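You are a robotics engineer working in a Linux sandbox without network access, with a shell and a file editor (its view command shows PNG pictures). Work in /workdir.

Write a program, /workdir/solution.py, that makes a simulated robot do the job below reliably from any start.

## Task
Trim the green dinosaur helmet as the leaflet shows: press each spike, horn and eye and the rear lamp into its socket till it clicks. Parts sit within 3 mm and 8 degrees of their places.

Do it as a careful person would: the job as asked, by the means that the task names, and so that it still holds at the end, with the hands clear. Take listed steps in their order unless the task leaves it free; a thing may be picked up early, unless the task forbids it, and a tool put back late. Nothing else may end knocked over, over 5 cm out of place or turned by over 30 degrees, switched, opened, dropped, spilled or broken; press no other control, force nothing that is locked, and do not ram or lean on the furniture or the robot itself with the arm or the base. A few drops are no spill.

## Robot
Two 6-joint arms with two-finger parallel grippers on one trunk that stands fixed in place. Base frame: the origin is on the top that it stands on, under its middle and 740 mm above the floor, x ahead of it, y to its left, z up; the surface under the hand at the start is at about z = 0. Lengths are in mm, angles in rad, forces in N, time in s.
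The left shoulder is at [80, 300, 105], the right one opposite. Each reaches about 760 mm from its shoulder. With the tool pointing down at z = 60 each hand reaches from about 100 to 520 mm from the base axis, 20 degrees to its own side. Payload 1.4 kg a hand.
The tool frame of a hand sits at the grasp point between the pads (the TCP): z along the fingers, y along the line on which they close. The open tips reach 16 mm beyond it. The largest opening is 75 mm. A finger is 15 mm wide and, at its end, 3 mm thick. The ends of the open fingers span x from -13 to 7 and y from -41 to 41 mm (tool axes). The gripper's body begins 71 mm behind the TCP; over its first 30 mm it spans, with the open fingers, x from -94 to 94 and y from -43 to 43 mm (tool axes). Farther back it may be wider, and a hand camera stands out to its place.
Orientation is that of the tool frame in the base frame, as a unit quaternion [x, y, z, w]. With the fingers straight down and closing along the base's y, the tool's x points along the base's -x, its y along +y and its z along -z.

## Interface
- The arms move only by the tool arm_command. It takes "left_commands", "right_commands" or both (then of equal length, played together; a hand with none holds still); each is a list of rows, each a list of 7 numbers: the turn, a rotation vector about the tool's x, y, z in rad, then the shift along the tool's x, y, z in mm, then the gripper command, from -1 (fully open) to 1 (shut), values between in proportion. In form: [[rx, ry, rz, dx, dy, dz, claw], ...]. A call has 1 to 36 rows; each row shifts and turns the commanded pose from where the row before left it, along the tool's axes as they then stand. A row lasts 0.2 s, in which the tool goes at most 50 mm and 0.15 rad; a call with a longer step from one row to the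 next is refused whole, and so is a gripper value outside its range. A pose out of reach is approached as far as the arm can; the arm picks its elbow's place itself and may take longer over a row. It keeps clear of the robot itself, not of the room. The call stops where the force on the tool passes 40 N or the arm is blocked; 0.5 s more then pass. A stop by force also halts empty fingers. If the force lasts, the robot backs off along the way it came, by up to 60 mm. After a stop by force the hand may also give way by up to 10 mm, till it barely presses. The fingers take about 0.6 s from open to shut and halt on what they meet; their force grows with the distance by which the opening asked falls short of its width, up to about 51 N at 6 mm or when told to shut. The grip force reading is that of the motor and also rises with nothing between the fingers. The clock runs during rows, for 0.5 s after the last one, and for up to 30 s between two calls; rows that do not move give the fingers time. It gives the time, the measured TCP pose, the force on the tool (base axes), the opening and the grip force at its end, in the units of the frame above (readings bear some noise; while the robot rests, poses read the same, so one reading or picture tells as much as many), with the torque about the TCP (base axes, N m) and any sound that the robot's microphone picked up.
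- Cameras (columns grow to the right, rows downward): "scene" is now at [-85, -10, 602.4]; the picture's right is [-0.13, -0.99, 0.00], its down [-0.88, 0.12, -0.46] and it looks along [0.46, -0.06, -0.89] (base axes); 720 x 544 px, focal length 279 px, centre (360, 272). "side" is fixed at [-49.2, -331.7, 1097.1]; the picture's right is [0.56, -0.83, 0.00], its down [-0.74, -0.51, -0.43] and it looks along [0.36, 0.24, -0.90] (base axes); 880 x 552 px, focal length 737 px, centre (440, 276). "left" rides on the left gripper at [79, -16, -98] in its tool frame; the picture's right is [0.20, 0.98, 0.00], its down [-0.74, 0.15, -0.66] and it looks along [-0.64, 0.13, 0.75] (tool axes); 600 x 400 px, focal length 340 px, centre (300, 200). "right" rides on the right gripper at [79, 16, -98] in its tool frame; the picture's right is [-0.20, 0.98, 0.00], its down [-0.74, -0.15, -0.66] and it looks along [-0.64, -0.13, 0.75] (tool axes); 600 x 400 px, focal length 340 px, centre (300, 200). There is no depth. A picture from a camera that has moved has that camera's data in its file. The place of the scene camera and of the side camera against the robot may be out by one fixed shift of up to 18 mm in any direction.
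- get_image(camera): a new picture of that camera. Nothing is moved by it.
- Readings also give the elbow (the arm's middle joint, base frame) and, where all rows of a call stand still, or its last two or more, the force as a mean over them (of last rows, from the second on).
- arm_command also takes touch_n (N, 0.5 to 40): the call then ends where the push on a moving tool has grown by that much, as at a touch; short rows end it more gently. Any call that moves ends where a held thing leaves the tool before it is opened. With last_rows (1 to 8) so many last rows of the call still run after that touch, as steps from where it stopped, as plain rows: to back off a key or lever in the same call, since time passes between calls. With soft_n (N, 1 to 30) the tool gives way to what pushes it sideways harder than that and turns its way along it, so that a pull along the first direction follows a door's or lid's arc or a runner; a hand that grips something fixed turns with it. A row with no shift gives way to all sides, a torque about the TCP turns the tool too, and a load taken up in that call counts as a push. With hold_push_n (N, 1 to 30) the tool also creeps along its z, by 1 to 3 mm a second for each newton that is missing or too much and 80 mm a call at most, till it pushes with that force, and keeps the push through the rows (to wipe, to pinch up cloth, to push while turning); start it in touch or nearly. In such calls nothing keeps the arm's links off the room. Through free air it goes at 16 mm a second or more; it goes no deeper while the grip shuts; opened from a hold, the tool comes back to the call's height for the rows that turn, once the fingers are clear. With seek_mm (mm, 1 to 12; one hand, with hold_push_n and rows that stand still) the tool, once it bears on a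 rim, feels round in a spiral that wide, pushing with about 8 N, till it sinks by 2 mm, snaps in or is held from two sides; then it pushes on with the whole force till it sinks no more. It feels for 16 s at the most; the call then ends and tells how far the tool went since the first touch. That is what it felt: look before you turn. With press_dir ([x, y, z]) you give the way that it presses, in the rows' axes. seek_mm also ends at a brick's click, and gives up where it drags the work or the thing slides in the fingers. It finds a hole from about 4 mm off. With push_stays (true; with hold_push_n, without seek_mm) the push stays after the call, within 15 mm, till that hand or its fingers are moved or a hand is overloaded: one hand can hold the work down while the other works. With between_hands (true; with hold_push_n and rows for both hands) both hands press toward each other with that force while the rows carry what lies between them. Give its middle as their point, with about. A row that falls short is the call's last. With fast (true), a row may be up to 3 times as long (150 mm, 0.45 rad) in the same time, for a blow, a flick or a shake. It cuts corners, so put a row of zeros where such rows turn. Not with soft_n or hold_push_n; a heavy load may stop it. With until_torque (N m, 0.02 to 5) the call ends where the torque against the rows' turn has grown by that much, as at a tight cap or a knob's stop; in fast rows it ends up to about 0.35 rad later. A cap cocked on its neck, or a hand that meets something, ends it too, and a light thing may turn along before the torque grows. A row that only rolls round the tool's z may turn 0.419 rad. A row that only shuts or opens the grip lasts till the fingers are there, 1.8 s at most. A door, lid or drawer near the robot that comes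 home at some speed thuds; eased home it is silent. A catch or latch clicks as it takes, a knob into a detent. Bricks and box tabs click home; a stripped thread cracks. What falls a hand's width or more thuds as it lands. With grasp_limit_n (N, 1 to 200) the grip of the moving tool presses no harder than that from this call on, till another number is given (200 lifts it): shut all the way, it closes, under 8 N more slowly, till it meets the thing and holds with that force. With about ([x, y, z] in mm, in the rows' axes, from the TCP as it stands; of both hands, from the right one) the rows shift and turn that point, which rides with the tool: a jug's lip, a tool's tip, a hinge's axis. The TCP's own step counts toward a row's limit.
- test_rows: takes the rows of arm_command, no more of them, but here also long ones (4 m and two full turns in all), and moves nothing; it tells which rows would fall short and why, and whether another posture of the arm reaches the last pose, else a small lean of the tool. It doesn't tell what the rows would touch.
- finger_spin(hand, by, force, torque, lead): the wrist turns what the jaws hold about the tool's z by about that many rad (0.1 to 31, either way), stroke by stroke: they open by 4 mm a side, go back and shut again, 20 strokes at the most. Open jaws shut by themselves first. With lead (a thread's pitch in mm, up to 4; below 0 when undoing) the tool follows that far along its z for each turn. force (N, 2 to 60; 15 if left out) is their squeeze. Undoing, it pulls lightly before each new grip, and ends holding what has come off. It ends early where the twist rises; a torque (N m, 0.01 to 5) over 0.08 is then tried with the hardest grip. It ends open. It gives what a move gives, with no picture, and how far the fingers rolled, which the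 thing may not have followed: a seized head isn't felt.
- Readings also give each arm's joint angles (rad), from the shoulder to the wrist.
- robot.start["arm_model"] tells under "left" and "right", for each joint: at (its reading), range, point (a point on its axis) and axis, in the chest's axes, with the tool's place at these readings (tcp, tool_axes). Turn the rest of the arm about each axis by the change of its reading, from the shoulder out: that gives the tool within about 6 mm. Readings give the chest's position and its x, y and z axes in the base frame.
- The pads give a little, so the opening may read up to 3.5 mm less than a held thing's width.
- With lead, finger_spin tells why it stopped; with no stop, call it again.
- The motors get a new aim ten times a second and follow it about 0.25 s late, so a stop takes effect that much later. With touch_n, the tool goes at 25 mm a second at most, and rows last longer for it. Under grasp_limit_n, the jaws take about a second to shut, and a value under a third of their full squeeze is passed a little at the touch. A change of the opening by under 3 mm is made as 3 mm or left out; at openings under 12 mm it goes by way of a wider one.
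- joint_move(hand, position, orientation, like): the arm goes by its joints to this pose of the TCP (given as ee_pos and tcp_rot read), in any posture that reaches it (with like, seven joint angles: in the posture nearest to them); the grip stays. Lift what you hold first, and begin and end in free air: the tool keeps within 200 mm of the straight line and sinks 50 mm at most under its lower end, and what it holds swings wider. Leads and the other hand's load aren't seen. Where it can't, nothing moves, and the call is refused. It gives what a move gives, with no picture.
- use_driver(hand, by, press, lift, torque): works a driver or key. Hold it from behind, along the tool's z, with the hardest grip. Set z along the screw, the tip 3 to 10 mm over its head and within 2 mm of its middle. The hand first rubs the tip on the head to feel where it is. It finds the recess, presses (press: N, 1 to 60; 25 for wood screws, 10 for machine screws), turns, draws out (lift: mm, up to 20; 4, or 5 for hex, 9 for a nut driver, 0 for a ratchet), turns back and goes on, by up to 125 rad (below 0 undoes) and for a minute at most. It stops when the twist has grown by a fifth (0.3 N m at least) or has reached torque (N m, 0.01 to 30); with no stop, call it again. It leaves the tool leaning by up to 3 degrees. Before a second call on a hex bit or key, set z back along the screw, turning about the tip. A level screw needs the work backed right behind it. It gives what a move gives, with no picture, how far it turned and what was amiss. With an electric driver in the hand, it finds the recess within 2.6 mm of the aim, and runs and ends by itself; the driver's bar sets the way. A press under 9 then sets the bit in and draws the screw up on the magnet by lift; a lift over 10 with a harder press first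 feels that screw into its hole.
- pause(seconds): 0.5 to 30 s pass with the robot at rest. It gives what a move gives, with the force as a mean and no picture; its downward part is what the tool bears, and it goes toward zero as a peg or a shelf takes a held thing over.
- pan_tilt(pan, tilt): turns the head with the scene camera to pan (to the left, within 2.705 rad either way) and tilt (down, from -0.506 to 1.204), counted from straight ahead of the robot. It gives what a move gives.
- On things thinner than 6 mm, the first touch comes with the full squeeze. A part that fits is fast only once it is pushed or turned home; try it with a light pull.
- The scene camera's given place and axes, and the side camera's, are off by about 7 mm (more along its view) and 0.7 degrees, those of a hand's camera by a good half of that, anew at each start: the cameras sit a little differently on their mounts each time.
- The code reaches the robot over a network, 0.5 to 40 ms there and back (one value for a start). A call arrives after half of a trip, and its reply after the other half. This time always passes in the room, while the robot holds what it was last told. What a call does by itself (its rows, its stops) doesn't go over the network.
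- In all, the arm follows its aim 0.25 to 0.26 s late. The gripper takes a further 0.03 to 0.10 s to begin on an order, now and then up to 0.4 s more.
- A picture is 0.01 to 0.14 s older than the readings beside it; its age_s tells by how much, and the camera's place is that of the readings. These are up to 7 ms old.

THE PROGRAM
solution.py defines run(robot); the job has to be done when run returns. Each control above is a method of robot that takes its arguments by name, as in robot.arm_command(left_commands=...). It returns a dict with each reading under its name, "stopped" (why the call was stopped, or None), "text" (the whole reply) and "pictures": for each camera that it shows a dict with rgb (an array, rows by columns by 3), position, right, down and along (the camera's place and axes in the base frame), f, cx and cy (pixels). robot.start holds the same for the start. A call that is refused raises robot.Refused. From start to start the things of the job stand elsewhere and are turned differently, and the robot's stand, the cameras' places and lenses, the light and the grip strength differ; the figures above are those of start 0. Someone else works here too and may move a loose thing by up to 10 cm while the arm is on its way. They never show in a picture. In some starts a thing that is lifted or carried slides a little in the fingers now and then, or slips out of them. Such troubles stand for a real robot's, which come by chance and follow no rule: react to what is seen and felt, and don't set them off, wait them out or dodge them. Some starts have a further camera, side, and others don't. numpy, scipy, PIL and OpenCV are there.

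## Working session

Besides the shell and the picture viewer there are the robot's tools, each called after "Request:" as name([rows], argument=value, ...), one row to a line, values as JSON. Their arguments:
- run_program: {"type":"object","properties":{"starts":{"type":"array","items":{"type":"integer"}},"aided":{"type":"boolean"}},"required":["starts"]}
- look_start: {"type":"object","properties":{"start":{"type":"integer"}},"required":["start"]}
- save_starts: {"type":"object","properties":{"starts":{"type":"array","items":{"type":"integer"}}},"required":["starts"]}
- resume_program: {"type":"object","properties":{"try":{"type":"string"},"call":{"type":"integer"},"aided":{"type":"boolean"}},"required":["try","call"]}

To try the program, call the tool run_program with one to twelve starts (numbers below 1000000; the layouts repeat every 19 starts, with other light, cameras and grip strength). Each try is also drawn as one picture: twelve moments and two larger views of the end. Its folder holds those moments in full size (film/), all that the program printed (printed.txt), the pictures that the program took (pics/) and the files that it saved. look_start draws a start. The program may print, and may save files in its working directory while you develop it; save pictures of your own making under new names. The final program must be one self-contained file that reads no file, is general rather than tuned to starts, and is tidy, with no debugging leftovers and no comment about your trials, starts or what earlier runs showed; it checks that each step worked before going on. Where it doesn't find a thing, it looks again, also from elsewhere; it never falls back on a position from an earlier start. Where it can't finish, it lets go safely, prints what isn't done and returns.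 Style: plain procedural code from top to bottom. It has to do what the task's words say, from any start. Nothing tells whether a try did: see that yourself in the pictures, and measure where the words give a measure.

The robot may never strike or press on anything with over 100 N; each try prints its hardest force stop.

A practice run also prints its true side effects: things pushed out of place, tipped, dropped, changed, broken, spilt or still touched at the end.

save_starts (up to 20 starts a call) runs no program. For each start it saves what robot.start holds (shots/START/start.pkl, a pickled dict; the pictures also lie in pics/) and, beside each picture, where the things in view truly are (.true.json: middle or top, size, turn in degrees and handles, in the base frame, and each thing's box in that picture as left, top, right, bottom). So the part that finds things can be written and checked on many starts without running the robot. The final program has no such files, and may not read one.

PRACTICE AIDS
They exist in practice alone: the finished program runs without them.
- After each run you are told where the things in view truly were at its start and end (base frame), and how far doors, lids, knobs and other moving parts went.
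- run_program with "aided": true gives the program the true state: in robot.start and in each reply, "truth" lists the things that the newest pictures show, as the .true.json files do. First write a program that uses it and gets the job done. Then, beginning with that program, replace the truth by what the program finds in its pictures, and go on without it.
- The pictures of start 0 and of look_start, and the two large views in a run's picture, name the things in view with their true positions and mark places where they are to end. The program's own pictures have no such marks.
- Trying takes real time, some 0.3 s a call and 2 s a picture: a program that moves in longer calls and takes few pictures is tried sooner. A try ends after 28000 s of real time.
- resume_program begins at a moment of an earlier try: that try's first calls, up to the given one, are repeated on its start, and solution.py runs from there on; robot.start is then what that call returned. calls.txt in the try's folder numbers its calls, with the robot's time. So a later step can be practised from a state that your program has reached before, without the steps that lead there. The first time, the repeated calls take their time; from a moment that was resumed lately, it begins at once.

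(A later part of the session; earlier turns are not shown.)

```bash
cd /workdir; cat src/s5_plan.py src/s6_views.py src/s3_room.py; cat dev/trace.py
```

```text
# ---------------------------------------------------------------- grips and regrips
# A grip is a tool pose in the part's frame. A station is a place where a part rests: a socket, a hole of a tray
# or a spot on the table. A part that can't go straight to its socket is gripped anew at stations on the way.

JOINT_STIFFNESS = np.array([80.0, 80.0, 80.0, 10.0, 10.0, 10.0]) * 1000
FINGER_GAP, BRUSH, HOVER, PUSH = 3.5, 5.0, 24.0, 22.0
PITCHES = np.radians(np.r_[np.arange(-60, 91, 5), np.arange(100, 300, 10)])


def pad_cost(faces, local):
    """How poorly a pad covers a face whose points lie like that in the tool's frame."""
    x, _, z = local.T
    inside = (z > 0) & (z < 16) & (x < FINGER_FRONT) & (x > np.maximum(finger_section(z)[0], -13))
    share = inside.sum() / min(len(x), 44)
    if share < (0.45 if faces.grade == FIRM else 0.33):
        return np.inf
    return 2.5 * max(1 - share, 0) + abs(faces.face[inside, 0].mean()) / 5 + 2.0 * (faces.grade == ROUGH)


def grips_of(kind):
    """Grips all round each closing axis; a positive pitch swings the camera toward the peg."""
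    grips, asides = [], np.arange(-10, 9, 1.5)
    for faces, pitch, depth in itertools.product(kind.pinches, PITCHES, np.arange(2, 24, 2.5)):
        R, points = rot(EY, -pitch) @ DOWN, np.insert(faces.face, 1, 0, axis=1)
        shifts = grid(asides, (0,), (depth,))
        tools = faces.T @ pose(R, points.mean(0) - shifts @ R.T)
        costs = np.array([pad_cost(faces, (points - points.mean(0)) @ R + shift) for shift in shifts])
        costs += abs(asides + 2) / 50
        above_foot = (apply(tools, FINGER_BALLS[:, :3])[..., 2] - FINGER_BALLS[:, 3]).min(1) > 0.4
        for k in {costs.argmin(), np.argmin(costs + 9 * ~above_foot * (faces.grade != ROUGH))}:
            if costs[k] < np.inf:
                grips.append((tools[k], faces.width, costs[k], pitch, faces.grade))
    return Record(**dict(zip(('T', 'width', 'cost', 'pitch', 'grade'), map(np.array, zip(*grips)))))


def resting(kind, R, place):
    """Pose of a part that rests in that attitude on a level surface, its middle over the place."""
    middle = R @ (0, 0, (kind.height - PEG) / 2)
    return pose(R, place - np.array([middle[0], middle[1], (corners(kind.shape) @ R[2]).min()]))


def push_angles(arm, q, point, force):
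    """How far the joints have to be asked beyond q to press at that point with that force."""
    moment = np.cross(point - forward(arm, q)[0][..., :3, 3], force)
    wrench = np.concatenate([moment, np.broadcast_to(force, moment.shape)], -1)
    return (wrench[..., None, :] @ jacobian(arm, q))[..., 0, :] / JOINT_STIFFNESS


def grip_balls(arm, width, gap=FINGER_GAP):
    """The hand with its fingers both open and shut on that width."""
    return np.r_[hand_balls(arm.side, width + 2 * gap), hand_balls(arm.side, width)[:2 * len(FINGER_BALLS)]]


def station(kind, T, holder=None, up=EZ, toll=0.0, socket=None):
    turns = 24 if kind.round else 2
    return Record(poses=T @ pose(rot(EZ, np.arange(turns) * 2 * np.pi / turns)), holder=holder, up=up, toll=toll,
                  socket=socket)


def blind_cost(arm, tools, pitch):
    """At a high pitch the hand's camera sees a hole edge-on; the other hand must then be free and near to watch."""
    shoulder = mounted(-arm.side).base[:3, 3]
    crowded, remote = norm(apply(tools, -WRIST_TO_TCP) - shoulder) < 290, norm(tools[:, :3, 3] - shoulder) > 720
    return 4.0 * (crowded | remote) * np.clip((pitch - 0.3) / 0.5, 0, 1)


def posture_cost(arm, q):
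    """Against a leaning wrist, a stretched or folded elbow, and postures near the robot's body or refused ones."""
    stand = clearance(*arm_balls(arm, q, hand_balls(arm.side, 40.0)), [body(ROBOT_STAND, np.eye(4))], 25.0, -np.inf)
    return (0.3 * (q[:, 4] - np.pi / 2) ** 2 + 5 * np.maximum(abs(q[:, 2] - 1.72) - 0.55, 0) ** 2
            + 2.5 * np.maximum(1 - np.minimum(stand, own_gap(arm, q)) / 25, 0) ** 2
            + 3 * np.exp(-(from_refused(arm, q) / 80) ** 2).sum(1))


def station_costs(arm, grips, chosen, stations, obstacles, brush=0.0):
    """Cost of each chosen grip at each station and in each of its equivalent poses; infinite where it can't be.

    At a price, the hand may come that much nearer to the obstacles than its margins allow, and brush them.
    """
    poses, up = np.array([s.poses for s in stations]), np.array([s.up for s in stations])
    costs = np.full((len(stations), len(grips.T), poses.shape[1]), np.inf, np.float32)
    lowest = grips.T[chosen] @ np.array([(84, 0, -105, 1), (-82, 0, -60, 1), (1.5, 0, 15, 1), (0, 0, -1, 0)]).T
    index = np.argwhere((np.einsum('spi,gik->sgpk', poses[..., 2, :], lowest) > (21, 15, 1, -0.2)).all(-1))
    index[:, 1] = np.flatnonzero(chosen)[index[:, 1]]
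    tools = poses[index[:, 0], index[:, 2]] @ grips.T[index[:, 1]]
    q = np.stack([inverse(arm, tools), inverse(arm, shifted(tools, HOVER * up[index[:, 0]]))], 1)
    leeway = grips.leeway[index[:, 1]]
    margin = joint_margin(arm, q).min(1) + leeway / 100
    for width in np.unique(grips.width):
        keep = np.flatnonzero((margin > 0.03) & (grips.width[index[:, 1]] == width))
        balls = grip_balls(arm, width)
        keep = keep[height_of(arm, q[keep, 0], balls) + leeway[keep] > 0]
        gap = np.full(len(keep), 6.0)
        for level in (0, 1):
            gap = np.minimum(gap, arm_clearance(arm, q[keep, level], balls, obstacles, 6.0, -2.0 - brush))
            free = gap + leeway[keep] + brush > 0
            keep, gap = keep[free], gap[free]
        slack, joints = margin[keep], q[keep, 0]
        if stations[0].socket is not None and len(keep):
            pressed = joints + push_angles(arm, joints, poses[0, 0, :3, 3], -PUSH * up[0])
            slack = np.minimum(slack, joint_margin(arm, pressed) + 0.03)
        cost = 0.8 * (1 - gap / 6) ** 2 + 3 * np.maximum(-gap - leeway[keep], 0) + posture_cost(arm, joints)
        cost += 1.5 * np.maximum(1 - slack / 0.2, 0) ** 2
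        if stations[0].holder is not None:
            cost += blind_cost(arm, tools[keep], grips.pitch[index[keep, 1]])
        costs[tuple(index[keep].T)] = np.where(slack > 0.02, cost, np.inf)
    return costs


def hole_stations(cell, part):
    """The free large holes of the trays, with the part turned in several ways."""
    others = [other.T[:3, 3] for other in cell.parts if other is not part and other.T is not None] + [(0, 0, 0)]
    yaws = [0.0] if part.kind.round else np.arange(12) * np.pi / 12
    return [station(part.kind, tray.T @ pose(rot(EZ, yaw), hole), tray, toll=2.0)
            for tray in cell.trays for hole in tray.holes for yaw in yaws
            if norm(others - apply(tray.T, hole)).min() > 35]


def room_at(cell, part, spots):
    """How far these spots on the table are from all but that part."""
    obstacles = surroundings(cell, part)
    return np.min([clearance(spots[:, None] + z * EZ, 0.0, obstacles, far=90, floor=-90) for z in (8, 150)], 0)


def open_spots(cell, part):
    """Some spots on the table, all round the helmet, that have room for a part."""
    spots = grid(np.arange(140, 520, 20), np.arange(-640, 420, 20), (0,))
    favourites = np.array([(190, 0), (190, -140), (200, 130), (330, 300), (500, 100), (230, -560), (480, -100)])
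    room = room_at(cell, part, spots)
    chosen = np.unique(np.argmax(room - 0.25 * norm(spots[:, :2] - favourites[:, None]), 1))
    return spots[chosen[room[chosen] > min(50, room[chosen].max() - 1)]]


def table_stations(cell, part):
    """The open spots, with the part lying in several directions."""
    kind = part.kind
    return [station(kind, resting(kind, rot(EZ, yaw) @ R, spot), toll=4.0 if kind.round else 2.5)
            for spot in open_spots(cell, part) for R in kind.lying for yaw in np.arange(12) * np.pi / 6]


def grips_for(cell, part, obstacles):
    """A part's grips and, for each arm, what they cost to take now; after setbacks the choice is varied."""
    if part.kind.grips is None:
        part.kind.grips = grips_of(part.kind)
    grips = Record(**{name: values.copy() for name, values in vars(part.kind.grips).items()})
    grips.cost += cell.random.uniform(0, 0.5 * min(cell.setbacks, 4), len(grips.T))
    (grips.leeway, grips.failed), start = np.zeros((2, len(grips.T))), station(part.kind, part.T)
    first = np.full((2, len(grips.T), len(start.poses)), np.inf)
    for a, arm in enumerate(cell.arms):
        if arm.held is part:
            grips.T[arm.grip], grips.leeway[arm.grip], first[a, arm.grip] = inv(arm.in_hand), 2.0, 0.0
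            grips.failed[arm.grip] = 2.0 * arm.failures ** 2
        elif other_arm(cell, arm).held is not part:
            first[a] = station_costs(arm, grips, grips.cost < np.inf, [start], guarded(cell, obstacles, 7.0), BRUSH)[0]
    return grips, start, first


def plan_transfer(cell, part, socket):
    """The first leg of the cheapest way to bring a part into the socket.

    Gives None where the part can't be gripped, and a leg without a station where no grip leads on.
    """
    obstacles, home = surroundings(cell, part), seat_of(cell, socket)
    grips, start, first = grips_for(cell, part, obstacles)
    if first.min() == np.inf:
        return None
    tiers = [(lambda: [station(part.kind, home, cell.helmet, home[:3, 2], socket=socket)], grips.grade == FIRM, 3.0),
             (lambda: hole_stations(cell, part), (abs(grips.pitch) < 1.1) & (grips.grade != ROUGH), 7.0),
             (lambda: table_stations(cell, part), (first.min((0, 2)) < np.inf) | (grips.grade != ROUGH), np.inf)]
    stations, costs = [], np.zeros((2, 0) + first.shape[1:], np.float32)
    for more, chosen, good_enough in tiers:
        new = more()
        if not new:
            continue
        stations += new
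        around = obstacles if new[0].socket else guarded(cell, obstacles, 6.0)
        costs = np.concatenate([costs, [station_costs(arm, grips, chosen, new, around) for arm in cell.arms]], 1)
        best, tolls = costs.min(-1), np.array([s.toll for s in stations])
        best[:, 0] += 0.6 * (grips.pitch - 0.45) ** 2 + grips.cost + grips.failed
        remaining = np.r_[0, np.full(len(stations) - 1, np.inf)]
        for _ in range(3):
            onward = (best + remaining[:, None]).min(1) + grips.cost
            remaining[1:] = (tolls + (best + onward[:, None]).min((0, 2)))[1:]
        total = best + remaining[:, None] + (first.min(-1) + grips.cost)[:, None]
        if total.min() < good_enough:
            a, s, g = np.unravel_index(total.argmin(), total.shape)
            return Record(part=part, arm=cell.arms[a], grip=g, cost=total.min(), station=stations[s],
                          start=start.poses[first[a, g].argmin()], goal=stations[s].poses[costs[a, s, g].argmin()])
    a, g, turn = np.unravel_index(np.argmin(first + grips.cost[:, None]), first.shape)
    return Record(part=part, arm=cell.arms[a], grip=g, cost=30.0, station=None, start=start.poses[turn])


def seat_of(cell, socket):
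    return cell.helmet.T @ socket.T


# ---------------------------------------------------------------- pictures

def camera_mount(side, errors):
    right, down, along = [(0.2035 * side, 0.979, 0), (-0.738, 0.1535 * side, -0.657), (-0.6435, 0.134 * side, 0.754)]
    return nudged(frame((78.6, -16.3 * side, -98.0), along, right), errors[..., 6:12])


def camera_pose(side, q, errors):
    chain = Record(side=side, base=calibrated_base(side, errors))
    return forward(chain, q + joint_errors(side, q, errors))[0] @ camera_mount(side, errors)


def hidden(eye, points, obstacles, margin=0.0, short=3.0, beyond=False):
    """Which points an obstacle hides from the eye (or, with beyond, also backs)."""
    blocked = np.zeros(len(points), bool)
    eye = np.broadcast_to(eye, points.shape)
    for thing in obstacles:
        local = inv(thing.T)
        start, end = apply(local, eye), apply(local, points)
        for piece in solids(thing.shape):
            middle = (piece.points.min(0) + piece.points.max(0)) / 2
            near = norm(np.cross(middle - start, unit(end - start))) < norm(piece.points - middle).max() + margin
            if near.any():
                slope = (end - start)[near] @ piece.normals.T + 1e-9
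                cross = (piece.reach + margin - start[near] @ piece.normals.T) / slope
                enter, leave = np.where(slope < 0, cross, 0).max(1), np.where(slope > 0, cross, 9).min(1)
                blocked[near] |= enter < np.minimum(leave, 9 if beyond else 1 - short / norm(end - start)[near])
    return blocked


def hidden_share(eyes, points, obstacles):
    """For each eye, the share of the points that it can't see."""
    rays = np.repeat(eyes, len(points), 0), np.tile(points, (len(eyes), 1))
    return hidden(*rays, obstacles).reshape(len(eyes), -1).mean(1)


def best_eye(arm, target, eyes, costs, obstacles, room, roll=None):
    """Tool pose that puts the hand's camera at the cheapest eye for which there is room; its cost."""
    over_fingers = rot(EX, -0.17 - 25 / norm(eyes - target).mean())
    rolls = pose(rot(EZ, np.arange(20) * np.pi / 10) @ over_fingers) @ inv(camera_mount(arm.side, arm.errors))
    tools = frame(eyes, target - eyes, (1, 0.3, 0.01))[:, None] @ rolls
    q = inverse(arm, tools)
    effort = norm((q - true_joints(arm)) * JOINT_LEVERS) / 1200 if roll is None else 0.4 * abs(q[..., 5] - roll)
    usable = (joint_margin(arm, q) > 0.08) & (q[..., 2] > 0.55) & (eyes[:, None, 2] > 60)
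    costs = np.where(usable, costs[:, None] + effort, np.inf).ravel()
    order = np.argsort(costs)[:np.isfinite(costs).sum()]
    for first in range(0, len(order), 150):
        batch = order[first:first + 150]
        free = batch[arm_clearance(arm, q.reshape(-1, 6)[batch], tool_balls(arm), obstacles, room + 1) > room]
        if len(free):
            return tools.reshape(-1, 4, 4)[free[0]], costs[free[0]]
    return None, np.inf


def viewpoint(cell, arm, target, direction, distance, room=25.0, subject=None, roll=None):
    """Tool pose from which the hand's camera has a free sight of the target from about that direction; its cost."""
    obstacles = obstacles_for(cell, arm)
    directions = unit(unit(direction) + cell.random.normal(0, 1, (160, 3)) * np.linspace(0, 0.6, 160)[:, None])
    eyes = target + distance * cell.random.uniform(0.9, 1.15, (160, 1)) * directions
    rim = np.r_[[(0, 0, 0)], 14 * np.eye(3), -14 * np.eye(3)[:2]]
    blocked = hidden_share(eyes, target + rim, [thing for thing in obstacles if thing is not subject])
    return best_eye(arm, target, eyes, 2.5 * norm(directions - unit(direction)) + 4 * blocked, obstacles, room, roll)


def arm_in_sight(arm, q):
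    """The hand and the rest of an arm as they block a camera's sight."""
    return body(hand_shape(arm.opening), forward(arm, q)[0]), body(arm_body(arm, q, 0.0).shape[1:], np.eye(4))


def new_view(picture, C, cov, blockers, parts=()):
    """A picture with its camera's pose, how unsure that is, and what may hide things: (body, margin) and parts."""
    return Record(rgb=picture['rgb'], f=picture['f'], C=C, cov=cov, blockers=blockers, parts=parts,
< truncated lines 271-287 >
...hape(-1, 3)).reshape(-1, 2, 3)
        points = np.linspace(ends[:, 0], ends[:, 1], 9).reshape(-1, 3)
        points = points[apply(inv(view.C), points)[:, 2] > 40]
        if len(points):
            cv2.fillConvexPoly(mask, cv2.convexHull(np.int32(project(view, points))), 1)
    return mask


def project(view, points):
    local = apply(inv(view.C), points)
    return local[..., :2] / np.maximum(local[..., 2:], 1.0) * view.f + view.centre


def in_picture(view, pixels, border=3):
    return ((pixels > border) & (pixels < np.array(view.rgb.shape[1::-1]) - 1 - border)).all(-1)


def on_level(view, pixels, z):
    """Where the rays through the pixels come down to that height."""
    rays = np.insert((np.asarray(pixels) - view.centre) / view.f, 2, 1.0, axis=-1) @ view.C[:3, :3].T
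    return view.C[:3, 3] + rays * (z - view.C[2, 3]) / np.minimum(rays[..., 2:], -1e-3)


def sample(image, pixels):
    places = pixels.reshape(-1, pixels.shape[-2], 2).astype(np.float32)
    values = cv2.remap(image, places, None, cv2.INTER_LINEAR, borderMode=cv2.BORDER_REPLICATE)
    return values.reshape(pixels.shape[:-1] + image.shape[2:])


# ---------------------------------------------------------------- clearance
# The arm is a set of balls (x, y, z, radius) whose radii include a safety margin.

# A finger's sections from the tip back: depth, back edge, inner face and outer face.
FINGER = np.array([(16.7, -6.9, 0.1, 2.85), (3.2, -19.0, 0.1, 5.33), (-10.7, -31.4, 0.9, 7.7),
                   (-45.0, -60.5, 3.0, 22.0), (-56.0, -84.0, 3.0, 25.0), (-66.0, -94.0, 3.0, 25.0)])
FINGER_FRONT = 4.1
GRIPPER_BALLS = np.r_[np.c_[grid((-82, -57, -32, -7), (-30, 0, 30), (-83,)), np.full(12, 18)],
                      [(-44, 0, z, 37) for z in (-115, -145, -175)],
                      [(x, 0, z, r) for x, z, r in ((5, -130, 16), (30, -122, 17), (55, -114, 20), (84, -105, 22))]]
HAND_CORNERS = np.r_[grid((0,), (-38, 38), (8,)), grid((-40,), (-48, 48), (-30,)), grid((-88, 0), (-55, 55), (-62,)),
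                     [(84, 0, -108)]]
FAR = 40.0


def finger_section(z):
    """Back edge and thickness of a finger at that depth."""
    depth, back, _, thickness = FINGER[::-1].T
    return np.interp(z, depth, back), np.interp(z, depth, thickness)


def finger_balls():
    balls = []
    for z in (15, 10, 4, -3, -12, -24, -38, -56):
        back, thickness = finger_section(z)
        radius = thickness / 2
        balls += [(x, radius, z, radius + 0.8 + (15 - z) * 0.05)
                  for x in np.linspace(FINGER_FRONT + 1 - radius, back + radius, 3 if z > 5 else 4)]
    return np.array(balls)


FINGER_BALLS = finger_balls()


def hand_shape(opening):
    """The fingers and the palm as the hand's own camera sees them."""
    sections = [grid((back, FINGER_FRONT), (opening / 2 + inner, opening / 2 + outer), (z,))
                for z, back, inner, outer in FINGER]
    pieces = [solid(np.vstack(sections[first:last]) * (1, side, 1), paint)
              for first, last, paint in ((0, 3, 'black'), (2, 4, 'black'), (3, 6, None)) for side in (1, -1)]
    return pieces + [solid(box((-94, -70, -90), (9, 70, -60)))]


def hand_balls(side, opening):
    finger = FINGER_BALLS + (0, opening / 2, 0, 0)
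    gripper = GRIPPER_BALLS.copy()
    gripper[:, 1] -= side * 0.2 * np.maximum(gripper[:, 0], 0)
    return np.r_[finger, finger * (1, -1, 1, 1), gripper]


def arm_balls(arm, q, tool_balls):
    """Middles and radii of the balls of an arm, from the tool's to those of the upper arm."""
    T, links = forward(arm, q)
    blend = [(0, 0, 0, 1), (0, 0, 0.5, 0.5)] + [(0, t, 1 - t, 0) for t in np.linspace(0, 1, 6)]
    blend += [(t, 1 - t, 0, 0) for t in (0.2, 0.42)]
    radii = [46, 46, 46, 42, 42, 46, 52, 56, 50, 46]
    return np.concatenate([apply(T, tool_balls[:, :3]), blend @ links], -2), np.r_[tool_balls[:, 3], radii]


def clearance(middles, radii, obstacles, far=FAR, floor=0.0):
    """Least gap between each set of balls and the table or the obstacles, up to far."""
    centres = middles.reshape(-1, 3).astype(np.float32)
    radius = np.broadcast_to(radii, middles.shape[:-1]).ravel().astype(np.float32)
    gaps = np.minimum(centres[:, 2] - radius - floor, far)
    x, y, z, reach = *np.ascontiguousarray(centres.T), radius + far
    for thing in obstacles:
        for piece in solids(thing.shape):
            placed = apply(thing.T, piece.points)
            low, high = placed.min(0) - thing.pad, placed.max(0) + thing.pad
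            near = np.flatnonzero(z - reach < high[2])
            for axis, values in enumerate((x, y)):
                near = near[abs(values[near] - (low + high)[axis] / 2) < (high - low)[axis] / 2 + reach[near]]
            if len(near):
                normals = (piece.normals @ thing.T[:3, :3].T).astype(np.float32)
                levels = (piece.reach + thing.pad + normals @ thing.T[:3, 3]).astype(np.float32)
                gaps[near] = np.minimum(gaps[near], (normals @ centres[near].T - levels[:, None]).max(0) - radius[near])
    return gaps.reshape(middles.shape[:-1]).min(-1)


def from_refused(arm, q):
    """How far these joint angles are from each posture that the robot would not take."""
    return norm((q[..., None, :] - arm.refused) * JOINT_LEVERS)


def own_gap(arm, q):
    """Gap between a hand and its own upper arm, or between the arm and a refused posture."""
    T, links = forward(arm, q)
    points, upper = apply(T, HAND_CORNERS) - links[..., :1, :], links[..., 1:2, :] - links[..., :1, :]
    along = np.clip((points * upper).sum(-1, keepdims=True) / UPPER_ARM ** 2, 0, 1)
    return np.minimum(norm(points - along * upper).min(-1) - 66, from_refused(arm, q).min(-1, initial=np.inf) - 20)


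def arm_clearance(arm, q, tool_balls, obstacles, far=FAR, floor=0.0):
    """As clearance, for an arm at these true joint angles."""
    return np.minimum(clearance(*arm_balls(arm, q, tool_balls), obstacles, far, floor), own_gap(arm, q))


def gaps_apart(arm, q, tool_balls, groups, far):
    """The gaps to the table, to the arm itself and to each group of obstacles, side by side."""
    middles, radii = arm_balls(arm, q, tool_balls)
    return np.stack([clearance(middles, radii, [], np.inf), np.minimum(own_gap(arm, q), far)]
                    + [clearance(middles, radii, group, far, -np.inf) for group in groups], -1)


def grouped(arm, q, tool_balls, obstacles, near):
    """Each obstacle that is near the arm in one of these postures by itself, and all the others together."""
    gaps = gaps_apart(arm, q, tool_balls, [[thing] for thing in obstacles], near).min(0)[2:]
    return ([[thing] for thing, gap in zip(obstacles, gaps) if gap < near]
            + [[thing for thing, gap in zip(obstacles, gaps) if gap >= near]])


def arm_body(arm, q, margin):
    """An arm as an obstacle."""
    middles, radii = arm_balls(arm, q, hand_balls(arm.side, 75.0))
    middles, radii = np.r_[middles, [arm.base[:3, 3]]], np.r_[radii, 50.0] + margin
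    skin = middles[:, None] + radii[:, None, None] * AROUND
    groups = [skin[:-18], skin[-18:-15], skin[-15:-11], skin[-11:-8], skin[-9:-3], skin[-4:]]
    return body([solid(group.reshape(-1, 3)) for group in groups], np.eye(4))


def surroundings(cell, without=None):
    return [thing for thing in cell.fixtures + cell.parts if thing is not without and thing.T is not None]


def guarded(cell, obstacles, pad):
    """The obstacles with a pad round the helmet and its trim: it is light and tips at a touch."""
    return [body(thing.shape, thing.T, pad=pad) if thing is cell.helmet or getattr(thing, 'socket', None) else thing
            for thing in obstacles]


def other_arm(cell, arm):
    return cell.arms[arm is cell.arms[0]]


import pickle, time, sys, traceback, os
np.set_printoptions(precision=1, suppress=True, linewidth=220, floatmode='fixed')
G_ = globals(); TR = Record(now=0.0, n=0, sends=[], cell=None, truth={}, t0=time.time(), last=None, fit=None, calls=0)
os.makedirs('ov', exist_ok=True); LOG = open('trace.txt', 'w')
def log(*a): print(f'{TR.now:5.0f} #{TR.calls}', *a, file=LOG, flush=True)
class Spy:
    def __init__(s, r): s.r = r; s.Refused = r.Refused; s.start = r.start
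    def __getattr__(s, n):
        def f(**k):
            r = getattr(s.r, n)(**k); TR.calls += 1
            if 'time' in r: TR.now = r['time']; TR.last = r
            if r.get('truth'): TR.truth = r['truth']
            if 'heard' in r.get('text', ''): log('HEARD', [l for l in r['text'].split('\n') if 'heard' in l])
            if r.get('stopped'): log('STOP', r['stopped'])
            return r
        return f
def wrap(name):
    def deco(fn):
        old = G_[name]; G_[name] = lambda *a, **k: fn(old, *a, **k)
    return deco
def overlay(view, things, tag):
    im = np.ascontiguousarray(view.rgb).copy()
    for th, T in things:
        for u in project(view, outline(view, th, T, 4.0)[0]):
            cv2.circle(im, tuple((u * 16).astype(int)), 12, (0, 255, 255) if th.shape[0].paint in ('purple', 'black') else (255, 0, 255), -1, cv2.LINE_AA, 4)
    TR.n += 1; cv2.imwrite(f'ov/{TR.n:03d}_{tag}.jpg', im[:, :, ::-1], [1, 90]); return f'ov{TR.n}'
def dstep(s): return f'{np.degrees(s[:3])}{s[3:]}'
def snap(cell, name):
    keep = cell.robot, [a.sights for a in cell.arms], [k.grips for k in KINDS]; cell.robot = None
    for k in KINDS: k.grips = None
    try: pickle.dump(cell, open(name + '.pkl', 'wb'))
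    finally:
        cell.robot = keep[0]
        for k, g in zip(KINDS, keep[2]): k.grips = g
@wrap('fit')
def _(old, *a, **k):
    TR.fit = old(*a, **k); return TR.fit
@wrap('send')
def _(old, cell, arm, aims, **k):
    q0, a0 = arm.q, arm.aim
    try: old(cell, arm, aims, **k)
    finally: TR.sends.append((TR.calls, arm.name, sys._getframe(3).f_code.co_name, sys._getframe(2).f_code.co_name, q0, a0, np.array(aims), arm.q, TR.last[arm.name + '_contact_force'], TR.last[arm.name + '_moment']))
@wrap('survey')
def _(old, cell):
    TR.cell = cell; old(cell); snap(cell, 'survey'); log('SURVEY', [p.kind.name for p in lost_parts(cell)], [len(t.holes) for t in cell.trays])
@wrap('look_at')
def _(old, cell, target, d, dist):
    v = old(cell, target, d, dist)
    if dist > 250: log('search', target)
    return v
@wrap('inspect')
def _(old, cell, part, *a):
    T = part.T; old(cell, part, *a); log('inspect', part.kind.name, part.T[:3, 3], f'tilt {np.degrees(np.arccos(min(part.T[2, 2], 1))):.0f}', 'moved', (part.T - T)[:3, 3])
@wrap('examine')
def _(old, cell, kinds, views, pixel, part=None):
    g = old(cell, kinds, views, pixel, part); log(' examine', g.kind.name, f'{g.score:.2f}', g.T[:3, 3], overlay(views[0], [(g, g.T)], 'exam')); return g
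@wrap('anchor')
def _(old, cell, arm, view, thing, least):
    T0, P0 = view.hand.T, thing.T; ok = old(cell, arm, view, thing, least); f = TR.fit
    if f.count: log(' anchor', thing.shape[0].paint, f'{f.score:.2f}/{f.count}', 'hand', dstep(step_between(T0, view.hand.T)), 'thing', dstep(step_between(P0, thing.T)) if hasattr(thing, 'kind') else '', overlay(view, [(thing, thing.T)], 'part') if hasattr(thing, 'kind') or not ok else '')
    if f.count: view.anchored = thing
    return ok
@wrap('see_held')
def _(old, cell, arm, view):
    H = arm.in_hand
    try: old(cell, arm, view)
    finally: log(' held', f'{TR.fit.score:.2f}/{TR.fit.count} w{arm.opening:.1f}', 'change', dstep(step_between(H, arm.in_hand)), 'vs plan', dstep(step_between(inv(arm.held.kind.grips.T[arm.grip]), arm.in_hand)), overlay(view, [(t, t.T) for t in [arm.held] + ([view.anchored] if hasattr(view, 'anchored') else [])], 'held'))
def desc(p):
    g, st = p.part.kind.grips, p.station
    if st is None: return f"{p.part.kind.name} {p.arm.name} w{g.width[p.grip]:.0f} p{np.degrees(g.pitch[p.grip]):.0f} c{g.cost[p.grip]:.1f} ->X"
    return f"{p.part.kind.name} {p.arm.name} w{g.width[p.grip]:.0f} p{np.degrees(g.pitch[p.grip]):.0f} c{g.cost[p.grip]:.1f} ->{'S' if st.socket else 'H' if st.holder else 'T'} {p.cost:.1f} {p.goal[:3, 3]}"
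@wrap('pick')
def _(old, cell, plan):
    snap(cell, f'c{TR.calls}'); log('PICK', desc(plan)); old(cell, plan)
@wrap('deliver')
def _(old, cell, plan):
    snap(cell, f'c{TR.calls}'); log('DELIVER', desc(plan)); old(cell, plan)
@wrap('settle')
def _(old, cell, arm, goal):
    n = TR.calls; m = old(cell, arm, goal); TR.settled = goal; log(f'  settle {TR.calls - n} {m:.1f}'); return m
@wrap('see_landing')
def _(old, cell, arm, holder, goal, watched):
    r = peg_end(arm, goal); a = apply(inv(goal) @ TR.settled @ arm.in_hand, -PEG * EZ); l = old(cell, arm, holder, goal, watched)
    log('  TAP' if TR.tapped is not TR.settled else '  more', 'from', a, 'read', r, 'seen', l, 'W' if TR.confirmed else '-'); TR.tapped = TR.settled; return l
TR.tapped = None
@wrap('watch_pose')
def _(old, cell, arm, goal):
    w, c = old(cell, arm, goal); log('  watch', f'{c:.1f}'); return w, c
@wrap('see_peg')
def _(old, cell, arm, holder, watched, doubt=1.0):
    ad, ft = G_['adopt'], G_['fit']; got = []
    def fit_(view, thing, *a):
        f = ft(view, thing, *a)
        if thing is arm.held and a[-1] == 700: got.append((view, thing.T, f))
        return f
    G_['fit'] = fit_
    try: TR.confirmed = old(cell, arm, holder, watched, doubt)
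    finally: G_['fit'] = ft
    for view, T, f in got: log(' second', f'{f.score:.2f}/{f.count}', dstep(step_between(T, f.T)), overlay(view, [(arm.held, f.T), (holder, holder.T)], 'second'))
    return TR.confirmed
@wrap('press')
def _(old, cell, arm, up, depth, force):
    if cell.clicked: return
    T = tool_pose(arm)
    try: old(cell, arm, up, depth, force)
    finally:
        F = np.array(TR.last[arm.name + '_contact_force']); d = step_between(T, tool_pose(arm))
        log('  push', f'F {F @ up:.1f} side {norm(F - up * (F @ up)):.1f} depth {d[3:] @ up:.1f} side {norm(np.cross(d[3:], up)):.1f} turn {np.degrees(norm(d[:3])):.1f} w{arm.opening:.1f}', 'CLICK' if cell.clicked else '')
@wrap('shove')
def _(old, cell, part):
    snap(cell, f'c{TR.calls}'); T = part.T; log('SHOVE', part.kind.name, T[:3, 3]); old(cell, part); log(' shoved to', part.T[:3, 3])
@wrap('set_down')
def _(old, cell, arm):
    log('SETDOWN'); old(cell, arm)
_Setback_init = Setback.__init__
def _init(s, *a): Exception.__init__(s, *a); log('SETBACK', *a)
Setback.__init__ = _init
def print(*a, file=None, **k):
    import builtins
    if file is None: log('PRINT', *a)
    else: builtins.print(*a, file=file, **k)
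_run = run
def run(robot):
    import builtins
    try: _run(Spy(robot))
    except Exception: log(traceback.format_exc()); builtins.print(traceback.format_exc().split('\n')[-2])
    finally:
        pickle.dump(TR.sends, open('sends.pkl', 'wb'))
        builtins.print('real', round(time.time() - TR.t0), 'sim', round(TR.now), 'clicked', sum(p.socket is not None for p in TR.cell.parts))
@wrap('check_helmet')
def _(old, cell):
    T = cell.helmet.T; ok = old(cell); log('CHECK', ok, f'{TR.fit.score:.2f}', dstep(step_between(T, cell.helmet.T))); return ok
```

```bash
cd /workdir; grep -h HEARD runs/026*/trace.txt | sed 's/.*HEARD//' | sort | uniq -c; cat dev/k1.py; cat dev/k3.py; cat dev/ed.py; cat dev/lib.py
```

```text
      6  ['heard: pop']
    118  ['heard: snap']
      1  ['heard: thud']
from lib import *
import re,os
rows=[]
for d in sorted(glob.glob('/workdir/runs/026_start*'))+sorted(glob.glob('/workdir/runs/018_start*')):
    run=os.path.basename(d).replace('_start','_'); L=open(d+'/trace.txt').read().split('\n')
    idx=[i for i,l in enumerate(L) if ' DELIVER ' in l or ' PICK ' in l or 'SETDOWN' in l]+[len(L)]
    for a,b in zip(idx,idx[1:]):
        if ' DELIVER ' not in L[a] or '->S' not in L[a]: continue
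        blk=L[a:b]; n=re.search(r'#(\d+)',L[a])[1]
        push=[l for l in blk if ' push ' in l]; click=any('snap' in l for l in blk); no=any('did not click' in l for l in blk)
        if not(click or no): continue
        cell=load(run,'c'+n); arm=[x for x in cell.arms if x.held is not None]
        if not arm: continue
        arm=arm[0]; kind=[k for k in KINDS if k.name==arm.held.kind.name][0]
        held=[l for l in blk if ' held ' in l and 'vs plan' in l]
        v=np.array(re.search(r'vs plan \[(.*?)\]\[(.*?)\]',held[-1]).expand(r'\1 \2').split(),float); v[:3]=np.radians(v[:3])
        H=nudged(inv(kind.grips.T[arm.grip]),v)
        goal=np.array(re.search(r'\[(.*?)\]',L[a])[1].split(),float)
        S=min([s for s in cell.sockets],key=lambda s:norm(seat_of(cell,s)[:3,3]-goal))
        w=arm.opening/2
        pts=np.vstack([grid(np.linspace(b_,FINGER_FRONT,5),(w+i_,w+o_,-w-i_,-w-o_),(z,)) for z,b_,i_,o_ in [FINGER[0],(FINGER[0]+FINGER[1])/2,FINGER[1],FINGER[2]]])
        P=apply(inv(H),pts); low=P[:,2].min()
        P0=apply(kind.grips.T[arm.grip],pts)[:,2].min()
        Q=apply(S.T,P)-SHELL_MIDDLE; gap=((norm(Q/SHELL_AXES)-1)*norm(Q)/norm(Q/SHELL_AXES)).min()
        F=max([float(re.search(r'F\s+(-?[\d.]+)',l)[1]) for l in push[-3:]] or [0])
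        seen=[re.search(r'seen \[(.*?)\]',l)[1].split()[2] for l in blk if ' seen ' in l]
        rows.append((kind.name,low,f"{run} #{n} p{np.degrees(kind.grips.pitch[arm.grip]):.0f} plan {P0:.1f} low {low:.1f} gap {gap:.1f} F {F:.0f} z {seen[-1] if seen else ''} {'NO' if no else ''}"))
for k in KINDS:
    R=sorted([r for r in rows if r[0]==k.name],key=lambda r:r[1]); print(k.name,len(R))
    for r in (R if k is EYE else R[:12] if k is HORN else R[:3]+[r for r in R[3:] if 'NO' in r[2]]): print('  ',r[2])
from lib import *
import re,collections
D=pickle.load(open('/workdir/runs/027_start1/reach.pkl','rb'))
def seg(P,A,B):
    t=np.clip(((P-A)*(B-A)).sum(-1)/((B-A)**2).sum(-1),0,1)[...,None]; return norm(P-A-t*(B-A))
out=collections.defaultdict(list)
for label,side,path,text,rq in D:
    m=re.search(r'short: row (\d+)',text); ch=mounted(side); n=int(m[1])-1 if m else len(path)
    why='other' if 'other arm' in text else 'body' if m else 'ok'
    if m and n<22 and why=='body': continue
    Q=path[max(min(n-1,22),0):n+1]
    mid,rad=arm_balls(ch,Q,hand_balls(side,75.)); l=forward(mounted(-1.),rq)[1]
    f=dict(stand=clearance(mid,rad,[body([ROBOT_STAND[i] for i in (4,6)],np.eye(4))],99,-900),
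           plate=clearance(mid,rad,[body([ROBOT_STAND[i] for i in (3,5)],np.eye(4))],99,-900),
           trunk=clearance(mid,rad,[body(ROBOT_STAND[:3],np.eye(4))],99,-900),
           own=own_gap(Record(side=side,base=ch.base,refused=np.zeros((0,6))),Q),
           upper=(seg(mid,l[0],l[1])-rad).min(-1) if side>0 else np.full(len(Q),999.))
    if m: out[side,why].append([v[-1] for v in f.values()])
    out[side,'ok']+=list(np.array(list(f.values())).T[:len(Q)-bool(m)])
for k,v in out.items():
    v=np.array(v); print(k,len(v))
    for j,nm in enumerate(f): print('   ',nm,np.percentile(v[:,j],[0,2,10,25,50,75,90,100]).round(0))
pickle.dump(dict(out),open('/tmp/k3.pkl','wb'))
for side in (1.,-1.):
    ok,no=np.array(out[side,'ok']),np.array(out[side,'body'])
    print(side,'body refusals with stand>10,plate>5,own>0:'); print(no[(no[:,0]>10)&(no[:,1]>5)&(no[:,3]>0)].round(0)[:25].T)
def sub(f,a,b):
    f=f if f.startswith('/') else '/workdir/src/'+f
    s=open(f).read(); assert s.count(a)>=1,(f,a); open(f,'w').write(s.replace(a,b))
def cut(f,a,b,new):
    f=f if f.startswith('/') else '/workdir/src/'+f
    s=open(f).read();i=s.index(a);j=s.index(b,i+1) if b else len(s);open(f,'w').write(s[:i]+new+s[j:])
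import glob,sys,pickle,json,time
for _f in sorted(glob.glob('/workdir/src/s[0-9]*.py')):
    exec(compile(open(_f).read(),_f,'exec'))
np.set_printoptions(precision=2,suppress=True,linewidth=200)
def truth_of(s):
    out={}
    for f in glob.glob(f'/workdir/shots/{s}/pics/*.true.json'):
        d=json.load(open(f))
        for t in (d if isinstance(d,list) else d['things']): out[(t['name'],tuple(t['centre']))]=t
    return list(out.values())
KIND={'tall spike':TALL,'medium spike':MEDIUM,'small spike':SMALL,'dinosaur horn':HORN,'dinosaur eye':EYE,'rear lamp':LAMP}
def upgrade(cell):
    for t in cell.parts+cell.fixtures: t.pad=0.0; t.misses=0
    cell.fixtures[3].shape=ROBOT_STAND
    for a in cell.arms:
        if not hasattr(a,'refused'): a.refused=np.zeros((0,6)); a.aim_is_sure=True
def load(run,name):
    cell=pickle.load(open(f'/workdir/runs/{run.replace("_","_start")}/{name}.pkl','rb'))
    K={k.name:k for k in KINDS}
    for p in cell.parts+cell.sockets: p.kind=K[p.kind.name]
    upgrade(cell)
    for k in KINDS:
        if k.grips is None: k.grips=grips_of(k)
    return cell
```

```bash
cd /workdir; sed -n 60,190p src/s2_shapes.py
```

```text
# A part's origin is the middle of its foot, its peg points along -z and x is to lie along the crest.
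PEG, SEAT = 11.0, 1.0


def tab(paint):
    return solid(stack((rounded(5.0, 1.8, 0.01), 0), (rounded(5.0, 1.8, 0.01), 1 - PEG),
                       (rounded(4.4, 1.2, 0.01), -PEG)), paint)


def peg(paint):
    return solid(turned((2.85, 0), (2.85, 1 - PEG), (2.2, -PEG)), paint)


def slab(half_x, half_y, bottom, top, bevel, paint):
    wide, narrow = rounded(half_x, half_y, 3.1), rounded(half_x - bevel, half_y - bevel, 2.1)
    return solid(stack((narrow, bottom), (wide, bottom + bevel), (wide, top - bevel), (narrow, top)), paint)


FIRM, FAIR, ROUGH = 0, 1, 2


def pinch(turn, width, across, along, grade=FIRM, tilt=0.0, middle=(0, 0, 0)):
    """Two opposite faces: how they are turned about the peg, their distance and the points where pads may bear.

    A firm pinch presses a part home, a fair one sets it into a tray and a rough one only lays it down elsewhere.
    """
    return Record(T=pose(rot(EY, tilt) @ rot(EZ, turn), middle), width=width, face=grid(across, along), grade=grade)


def part_kind(name, tint, height, shape, rests, lying, pinches, is_round=False):
    """Rests are the attitudes in which a part may be found, lying those in which it may be put down."""
    points = corners(shape)
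    endwise = pinch(np.pi / 2, height + PEG, (-1, 1), (-1, 1), ROUGH, np.pi / 2, (0, 0, (height - PEG) / 2))
    return Record(name=name, tint=tint, height=height, shape=shape, rests=rests, lying=lying, round=is_round,
                  pinches=pinches + [endwise], probes=np.unique(points[(points @ AROUND.T).argmax(0)], axis=0),
                  grips=None)


def spike_kind(name, paint, shoulder, height):
    def profile(inset):
        sides = grid((inset - 13.5, 13.5 - inset), (inset, shoulder))
        return np.r_[sides, circle(12)[:7] * (4.0 - inset) + (0, height - 4.0)]

    blade = stack((profile(0.7), -6.0), (profile(0), -5.3), (profile(0), 5.3), (profile(0.7), 6.0))[:, [0, 2, 1]]
    slant = np.arctan2(13.5, height - 4 - shoulder) - np.arcsin(4 / np.hypot(13.5, height - 4 - shoulder))
    faces = pinch(0.0, 12.0, np.arange(-12, 13, 2), np.arange(1, height, 2))
    faces.face = faces.face[abs(faces.face[:, 0]) < 12.6 - (faces.face[:, 1] - shoulder) * np.tan(slant)]
    pinches = [faces, pinch(np.pi / 2, 27.0, np.arange(-5, 6, 2), np.arange(1.5, shoulder, 2), FAIR)]
    for side in (1, -1):
        normal, corner = np.array([side * np.cos(slant), 0, np.sin(slant)]), -13.2 * side * EX
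        width = normal @ ((13.5 * side, 0, shoulder) - corner)
        pinches.append(pinch(np.pi / 2, width, np.arange(-5, 6, 2), (-1, 1, 3), ROUGH, -side * slant,
                             corner + normal * width / 2))
    rests = [rot(EX, np.pi / 2), rot(EY, np.pi / 2 + slant), rot(EY, np.pi / 2)]
    return part_kind(name, paint, height, [solid(blade, paint), tab(paint)], rests, rests[:1], pinches)


def horn_kind():
    cone = turned((9.4, 0), (9.45, 15.4), (8.56, 20), (6.64, 28), (3.94, 35.5), (2.7, 38))
    rests = [rot(EY, np.radians(tilt)) for tilt in (0, 68, 90, 102)]
    return part_kind('horn', 'pale', 38.0, [solid(cone, 'cream'), peg('cream')], rests, rests[2:3],
                     [pinch(0.0, 18.9, (-1, 1), np.arange(2, 16, 2))], is_round=True)


def eye_kind():
    ball = turned((13.25, 0), (13.4, 9), (13.04, 13), (11.22, 16.5), (8.0, 19.6))
    shape = [solid(ball, 'white'), peg('white'), mark(turned((7.05, 19.2)), EZ, 'black')]
    rests = [rot(EY, np.radians(tilt)) for tilt in (0, 47, 91, 99, 180)]
    return part_kind('eye', 'pale', 19.6, shape, rests, rests[2:3],
                     [pinch(0.0, 26.7, (-1, 1), np.arange(2, 13, 2))], is_round=True)


def lamp_kind():
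    shape = [slab(10.8, 20.6, 0, 8.7, 1.3, 'black'), slab(9.4, 19.1, 8.7, 17.2, 1.9, 'red'), tab('black')]
    rests = [np.eye(3), rot(EX, np.radians(28)), rot(EY, np.pi / 2), rot(EX, np.pi / 2), rot(EX, np.pi)]
    pinches = [pinch(turn, width - narrower, np.arange(-7, 8, 2), np.arange(low, low + 7, 2), grade)
               for turn, width in ((0.0, 41.2), (np.pi / 2, 21.6))
               for narrower, low, grade in ((0.0, 2, FIRM), (2.0, 9, ROUGH))]
    return part_kind('lamp', 'red', 17.2, shape, rests, rests[2:4], pinches)


TALL, MEDIUM = spike_kind('tall spike', 'purple', 16.5, 40.2), spike_kind('medium spike', 'orange', 12.7, 32.5)
SMALL, HORN, EYE, LAMP = spike_kind('small spike', 'yellow', 9.6, 25.5), horn_kind(), eye_kind(), lamp_kind()
KINDS = [TALL, MEDIUM, SMALL, HORN, EYE, LAMP]

# The helmet's origin is on the table under its middle; its teeth are at -x. The steps are in the leaflet's order.
SHELL_AXES, SHELL_MIDDLE = np.array([116.8, 94.8, 112.9]), np.array([0.0, 0.0, 26.9])
CREST = [pose(rot(EY, tilt), (x, 0, z)) for x, z, tilt in [
    (-81.32, 109.86, -0.75), (-55.67, 127.61, -0.48), (-26.03, 138.2, -0.21), (5.54, 140.88, 0.04),
    (36.73, 135.44, 0.30), (65.26, 122.27, 0.57), (91.75, 99.3, 0.87)]]
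STEPS = ([(TALL, CREST[2]), (TALL, CREST[3]), (MEDIUM, CREST[1]), (MEDIUM, CREST[4]),
          (SMALL, CREST[0]), (SMALL, CREST[5])]
         + [(HORN, frame((-35.35, 46.75 * side, 120.87), (-0.35, 0.69 * side, 1))) for side in (1, -1)]
         + [(EYE, frame((-84.21, 41.53 * side, 90.33), (-1.26, 0.91 * side, 1))) for side in (1, -1)]
         + [(LAMP, CREST[6])])
VENTS = [((22.34, 54.68, 115.35), (0.180, 0.652, 0.737), (-0.966, 0.258, 0.008), 23.38),
         ((71.01, 35.75, 105.17), (0.590, 0.430, 0.683), (0.598, -0.801, -0.013), 12.12),
         ((-20.56, 79.05, 83.79), (-0.152, 0.882, 0.445), (-0.985, -0.171, 0.002), 25.49),
         ((49.08, 73.89, 76.72), (0.371, 0.839, 0.398), (-0.916, 0.402, 0.006), 25.38)]


def helmet_shape():
    rings = [(np.cos(a) * circle(72) * SHELL_AXES[:2], np.sin(a) * SHELL_AXES[2])
             for a in np.radians(np.arange(5, 90, 5))]
    rim = circle(36) * (SHELL_AXES[:2] + 1.5)
    shape = [solid(stack(*rings) + SHELL_MIDDLE, 'green'), solid(stack((rim, 14), (rim, 40)))]
    for kind, T in STEPS:
        shape.append(mark(flat(T, circle(16) * 4.13 if kind.round else rounded(6.37, 3.07, 0.5)), T[:3, 2], 'socket'))
    for (middle, normal, along, length), side in itertools.product(VENTS, (1, -1)):
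        T = frame(*np.array([middle, normal, along]) * (1, side, 1))
        rays = flat(T, rounded(length, 4.94, 3.84)) - SHELL_MIDDLE
        rays = np.linspace(rays, np.roll(rays, -1, 0), 4, endpoint=False, axis=1).reshape(-1, 3)
        shape.append(mark(SHELL_MIDDLE + rays / norm(rays / (SHELL_AXES + 0.15))[:, None], T[:3, 2], 'vent'))
    return shape


HELMET = helmet_shape()
JIG = [solid(box((-137.8, -118.1, 0), (137.8, 118.1, 14.5)))]
JIG += [solid(turned((10, 0), (10, 36)) + (x, y, 0)) for x, y in grid((-89, 89), (-77, 77))]
TRAY_TOP, TRAY_HALF = 18.0, (69.8, 104.7)
TRAY_HOLES = grid((-37.5, 37.5), (-70, 0, 70), (TRAY_TOP,))
TRAY = [solid(box((-69.8, -104.7, 0), (69.8, 104.7, TRAY_TOP)), 'blue')]
LEAFLET_FACE, LEAFLET_HALF = pose(rot(EY, -1.095), (-28.5, 0, 133)), (149.5, 210.0)
LEAFLET = [solid(apply(LEAFLET_FACE, box((-149.5, -210, -3), (149.5, 210, 0))), 'paper'),
           solid([(x, y, z) for x, z in ((-85, 0), (45, 255), (97, 0)) for y in (-205, 205)])]
ROBOT_STAND = [solid(turned((48, 0), (48, 90))), solid(np.r_[turned((30, 0)), turned((30, 560)) - (90, 0, 0)]),
               solid(turned((80, 520), (80, 680)) - (90, 0, 0))]
ROBOT_STAND += [solid(points + (60, 300 * side, 0)) for side in (1, -1)
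                for points in (box((-42, -104, 0), (42, 104, 16)), turned((48, 0), (56, 135)))]
```

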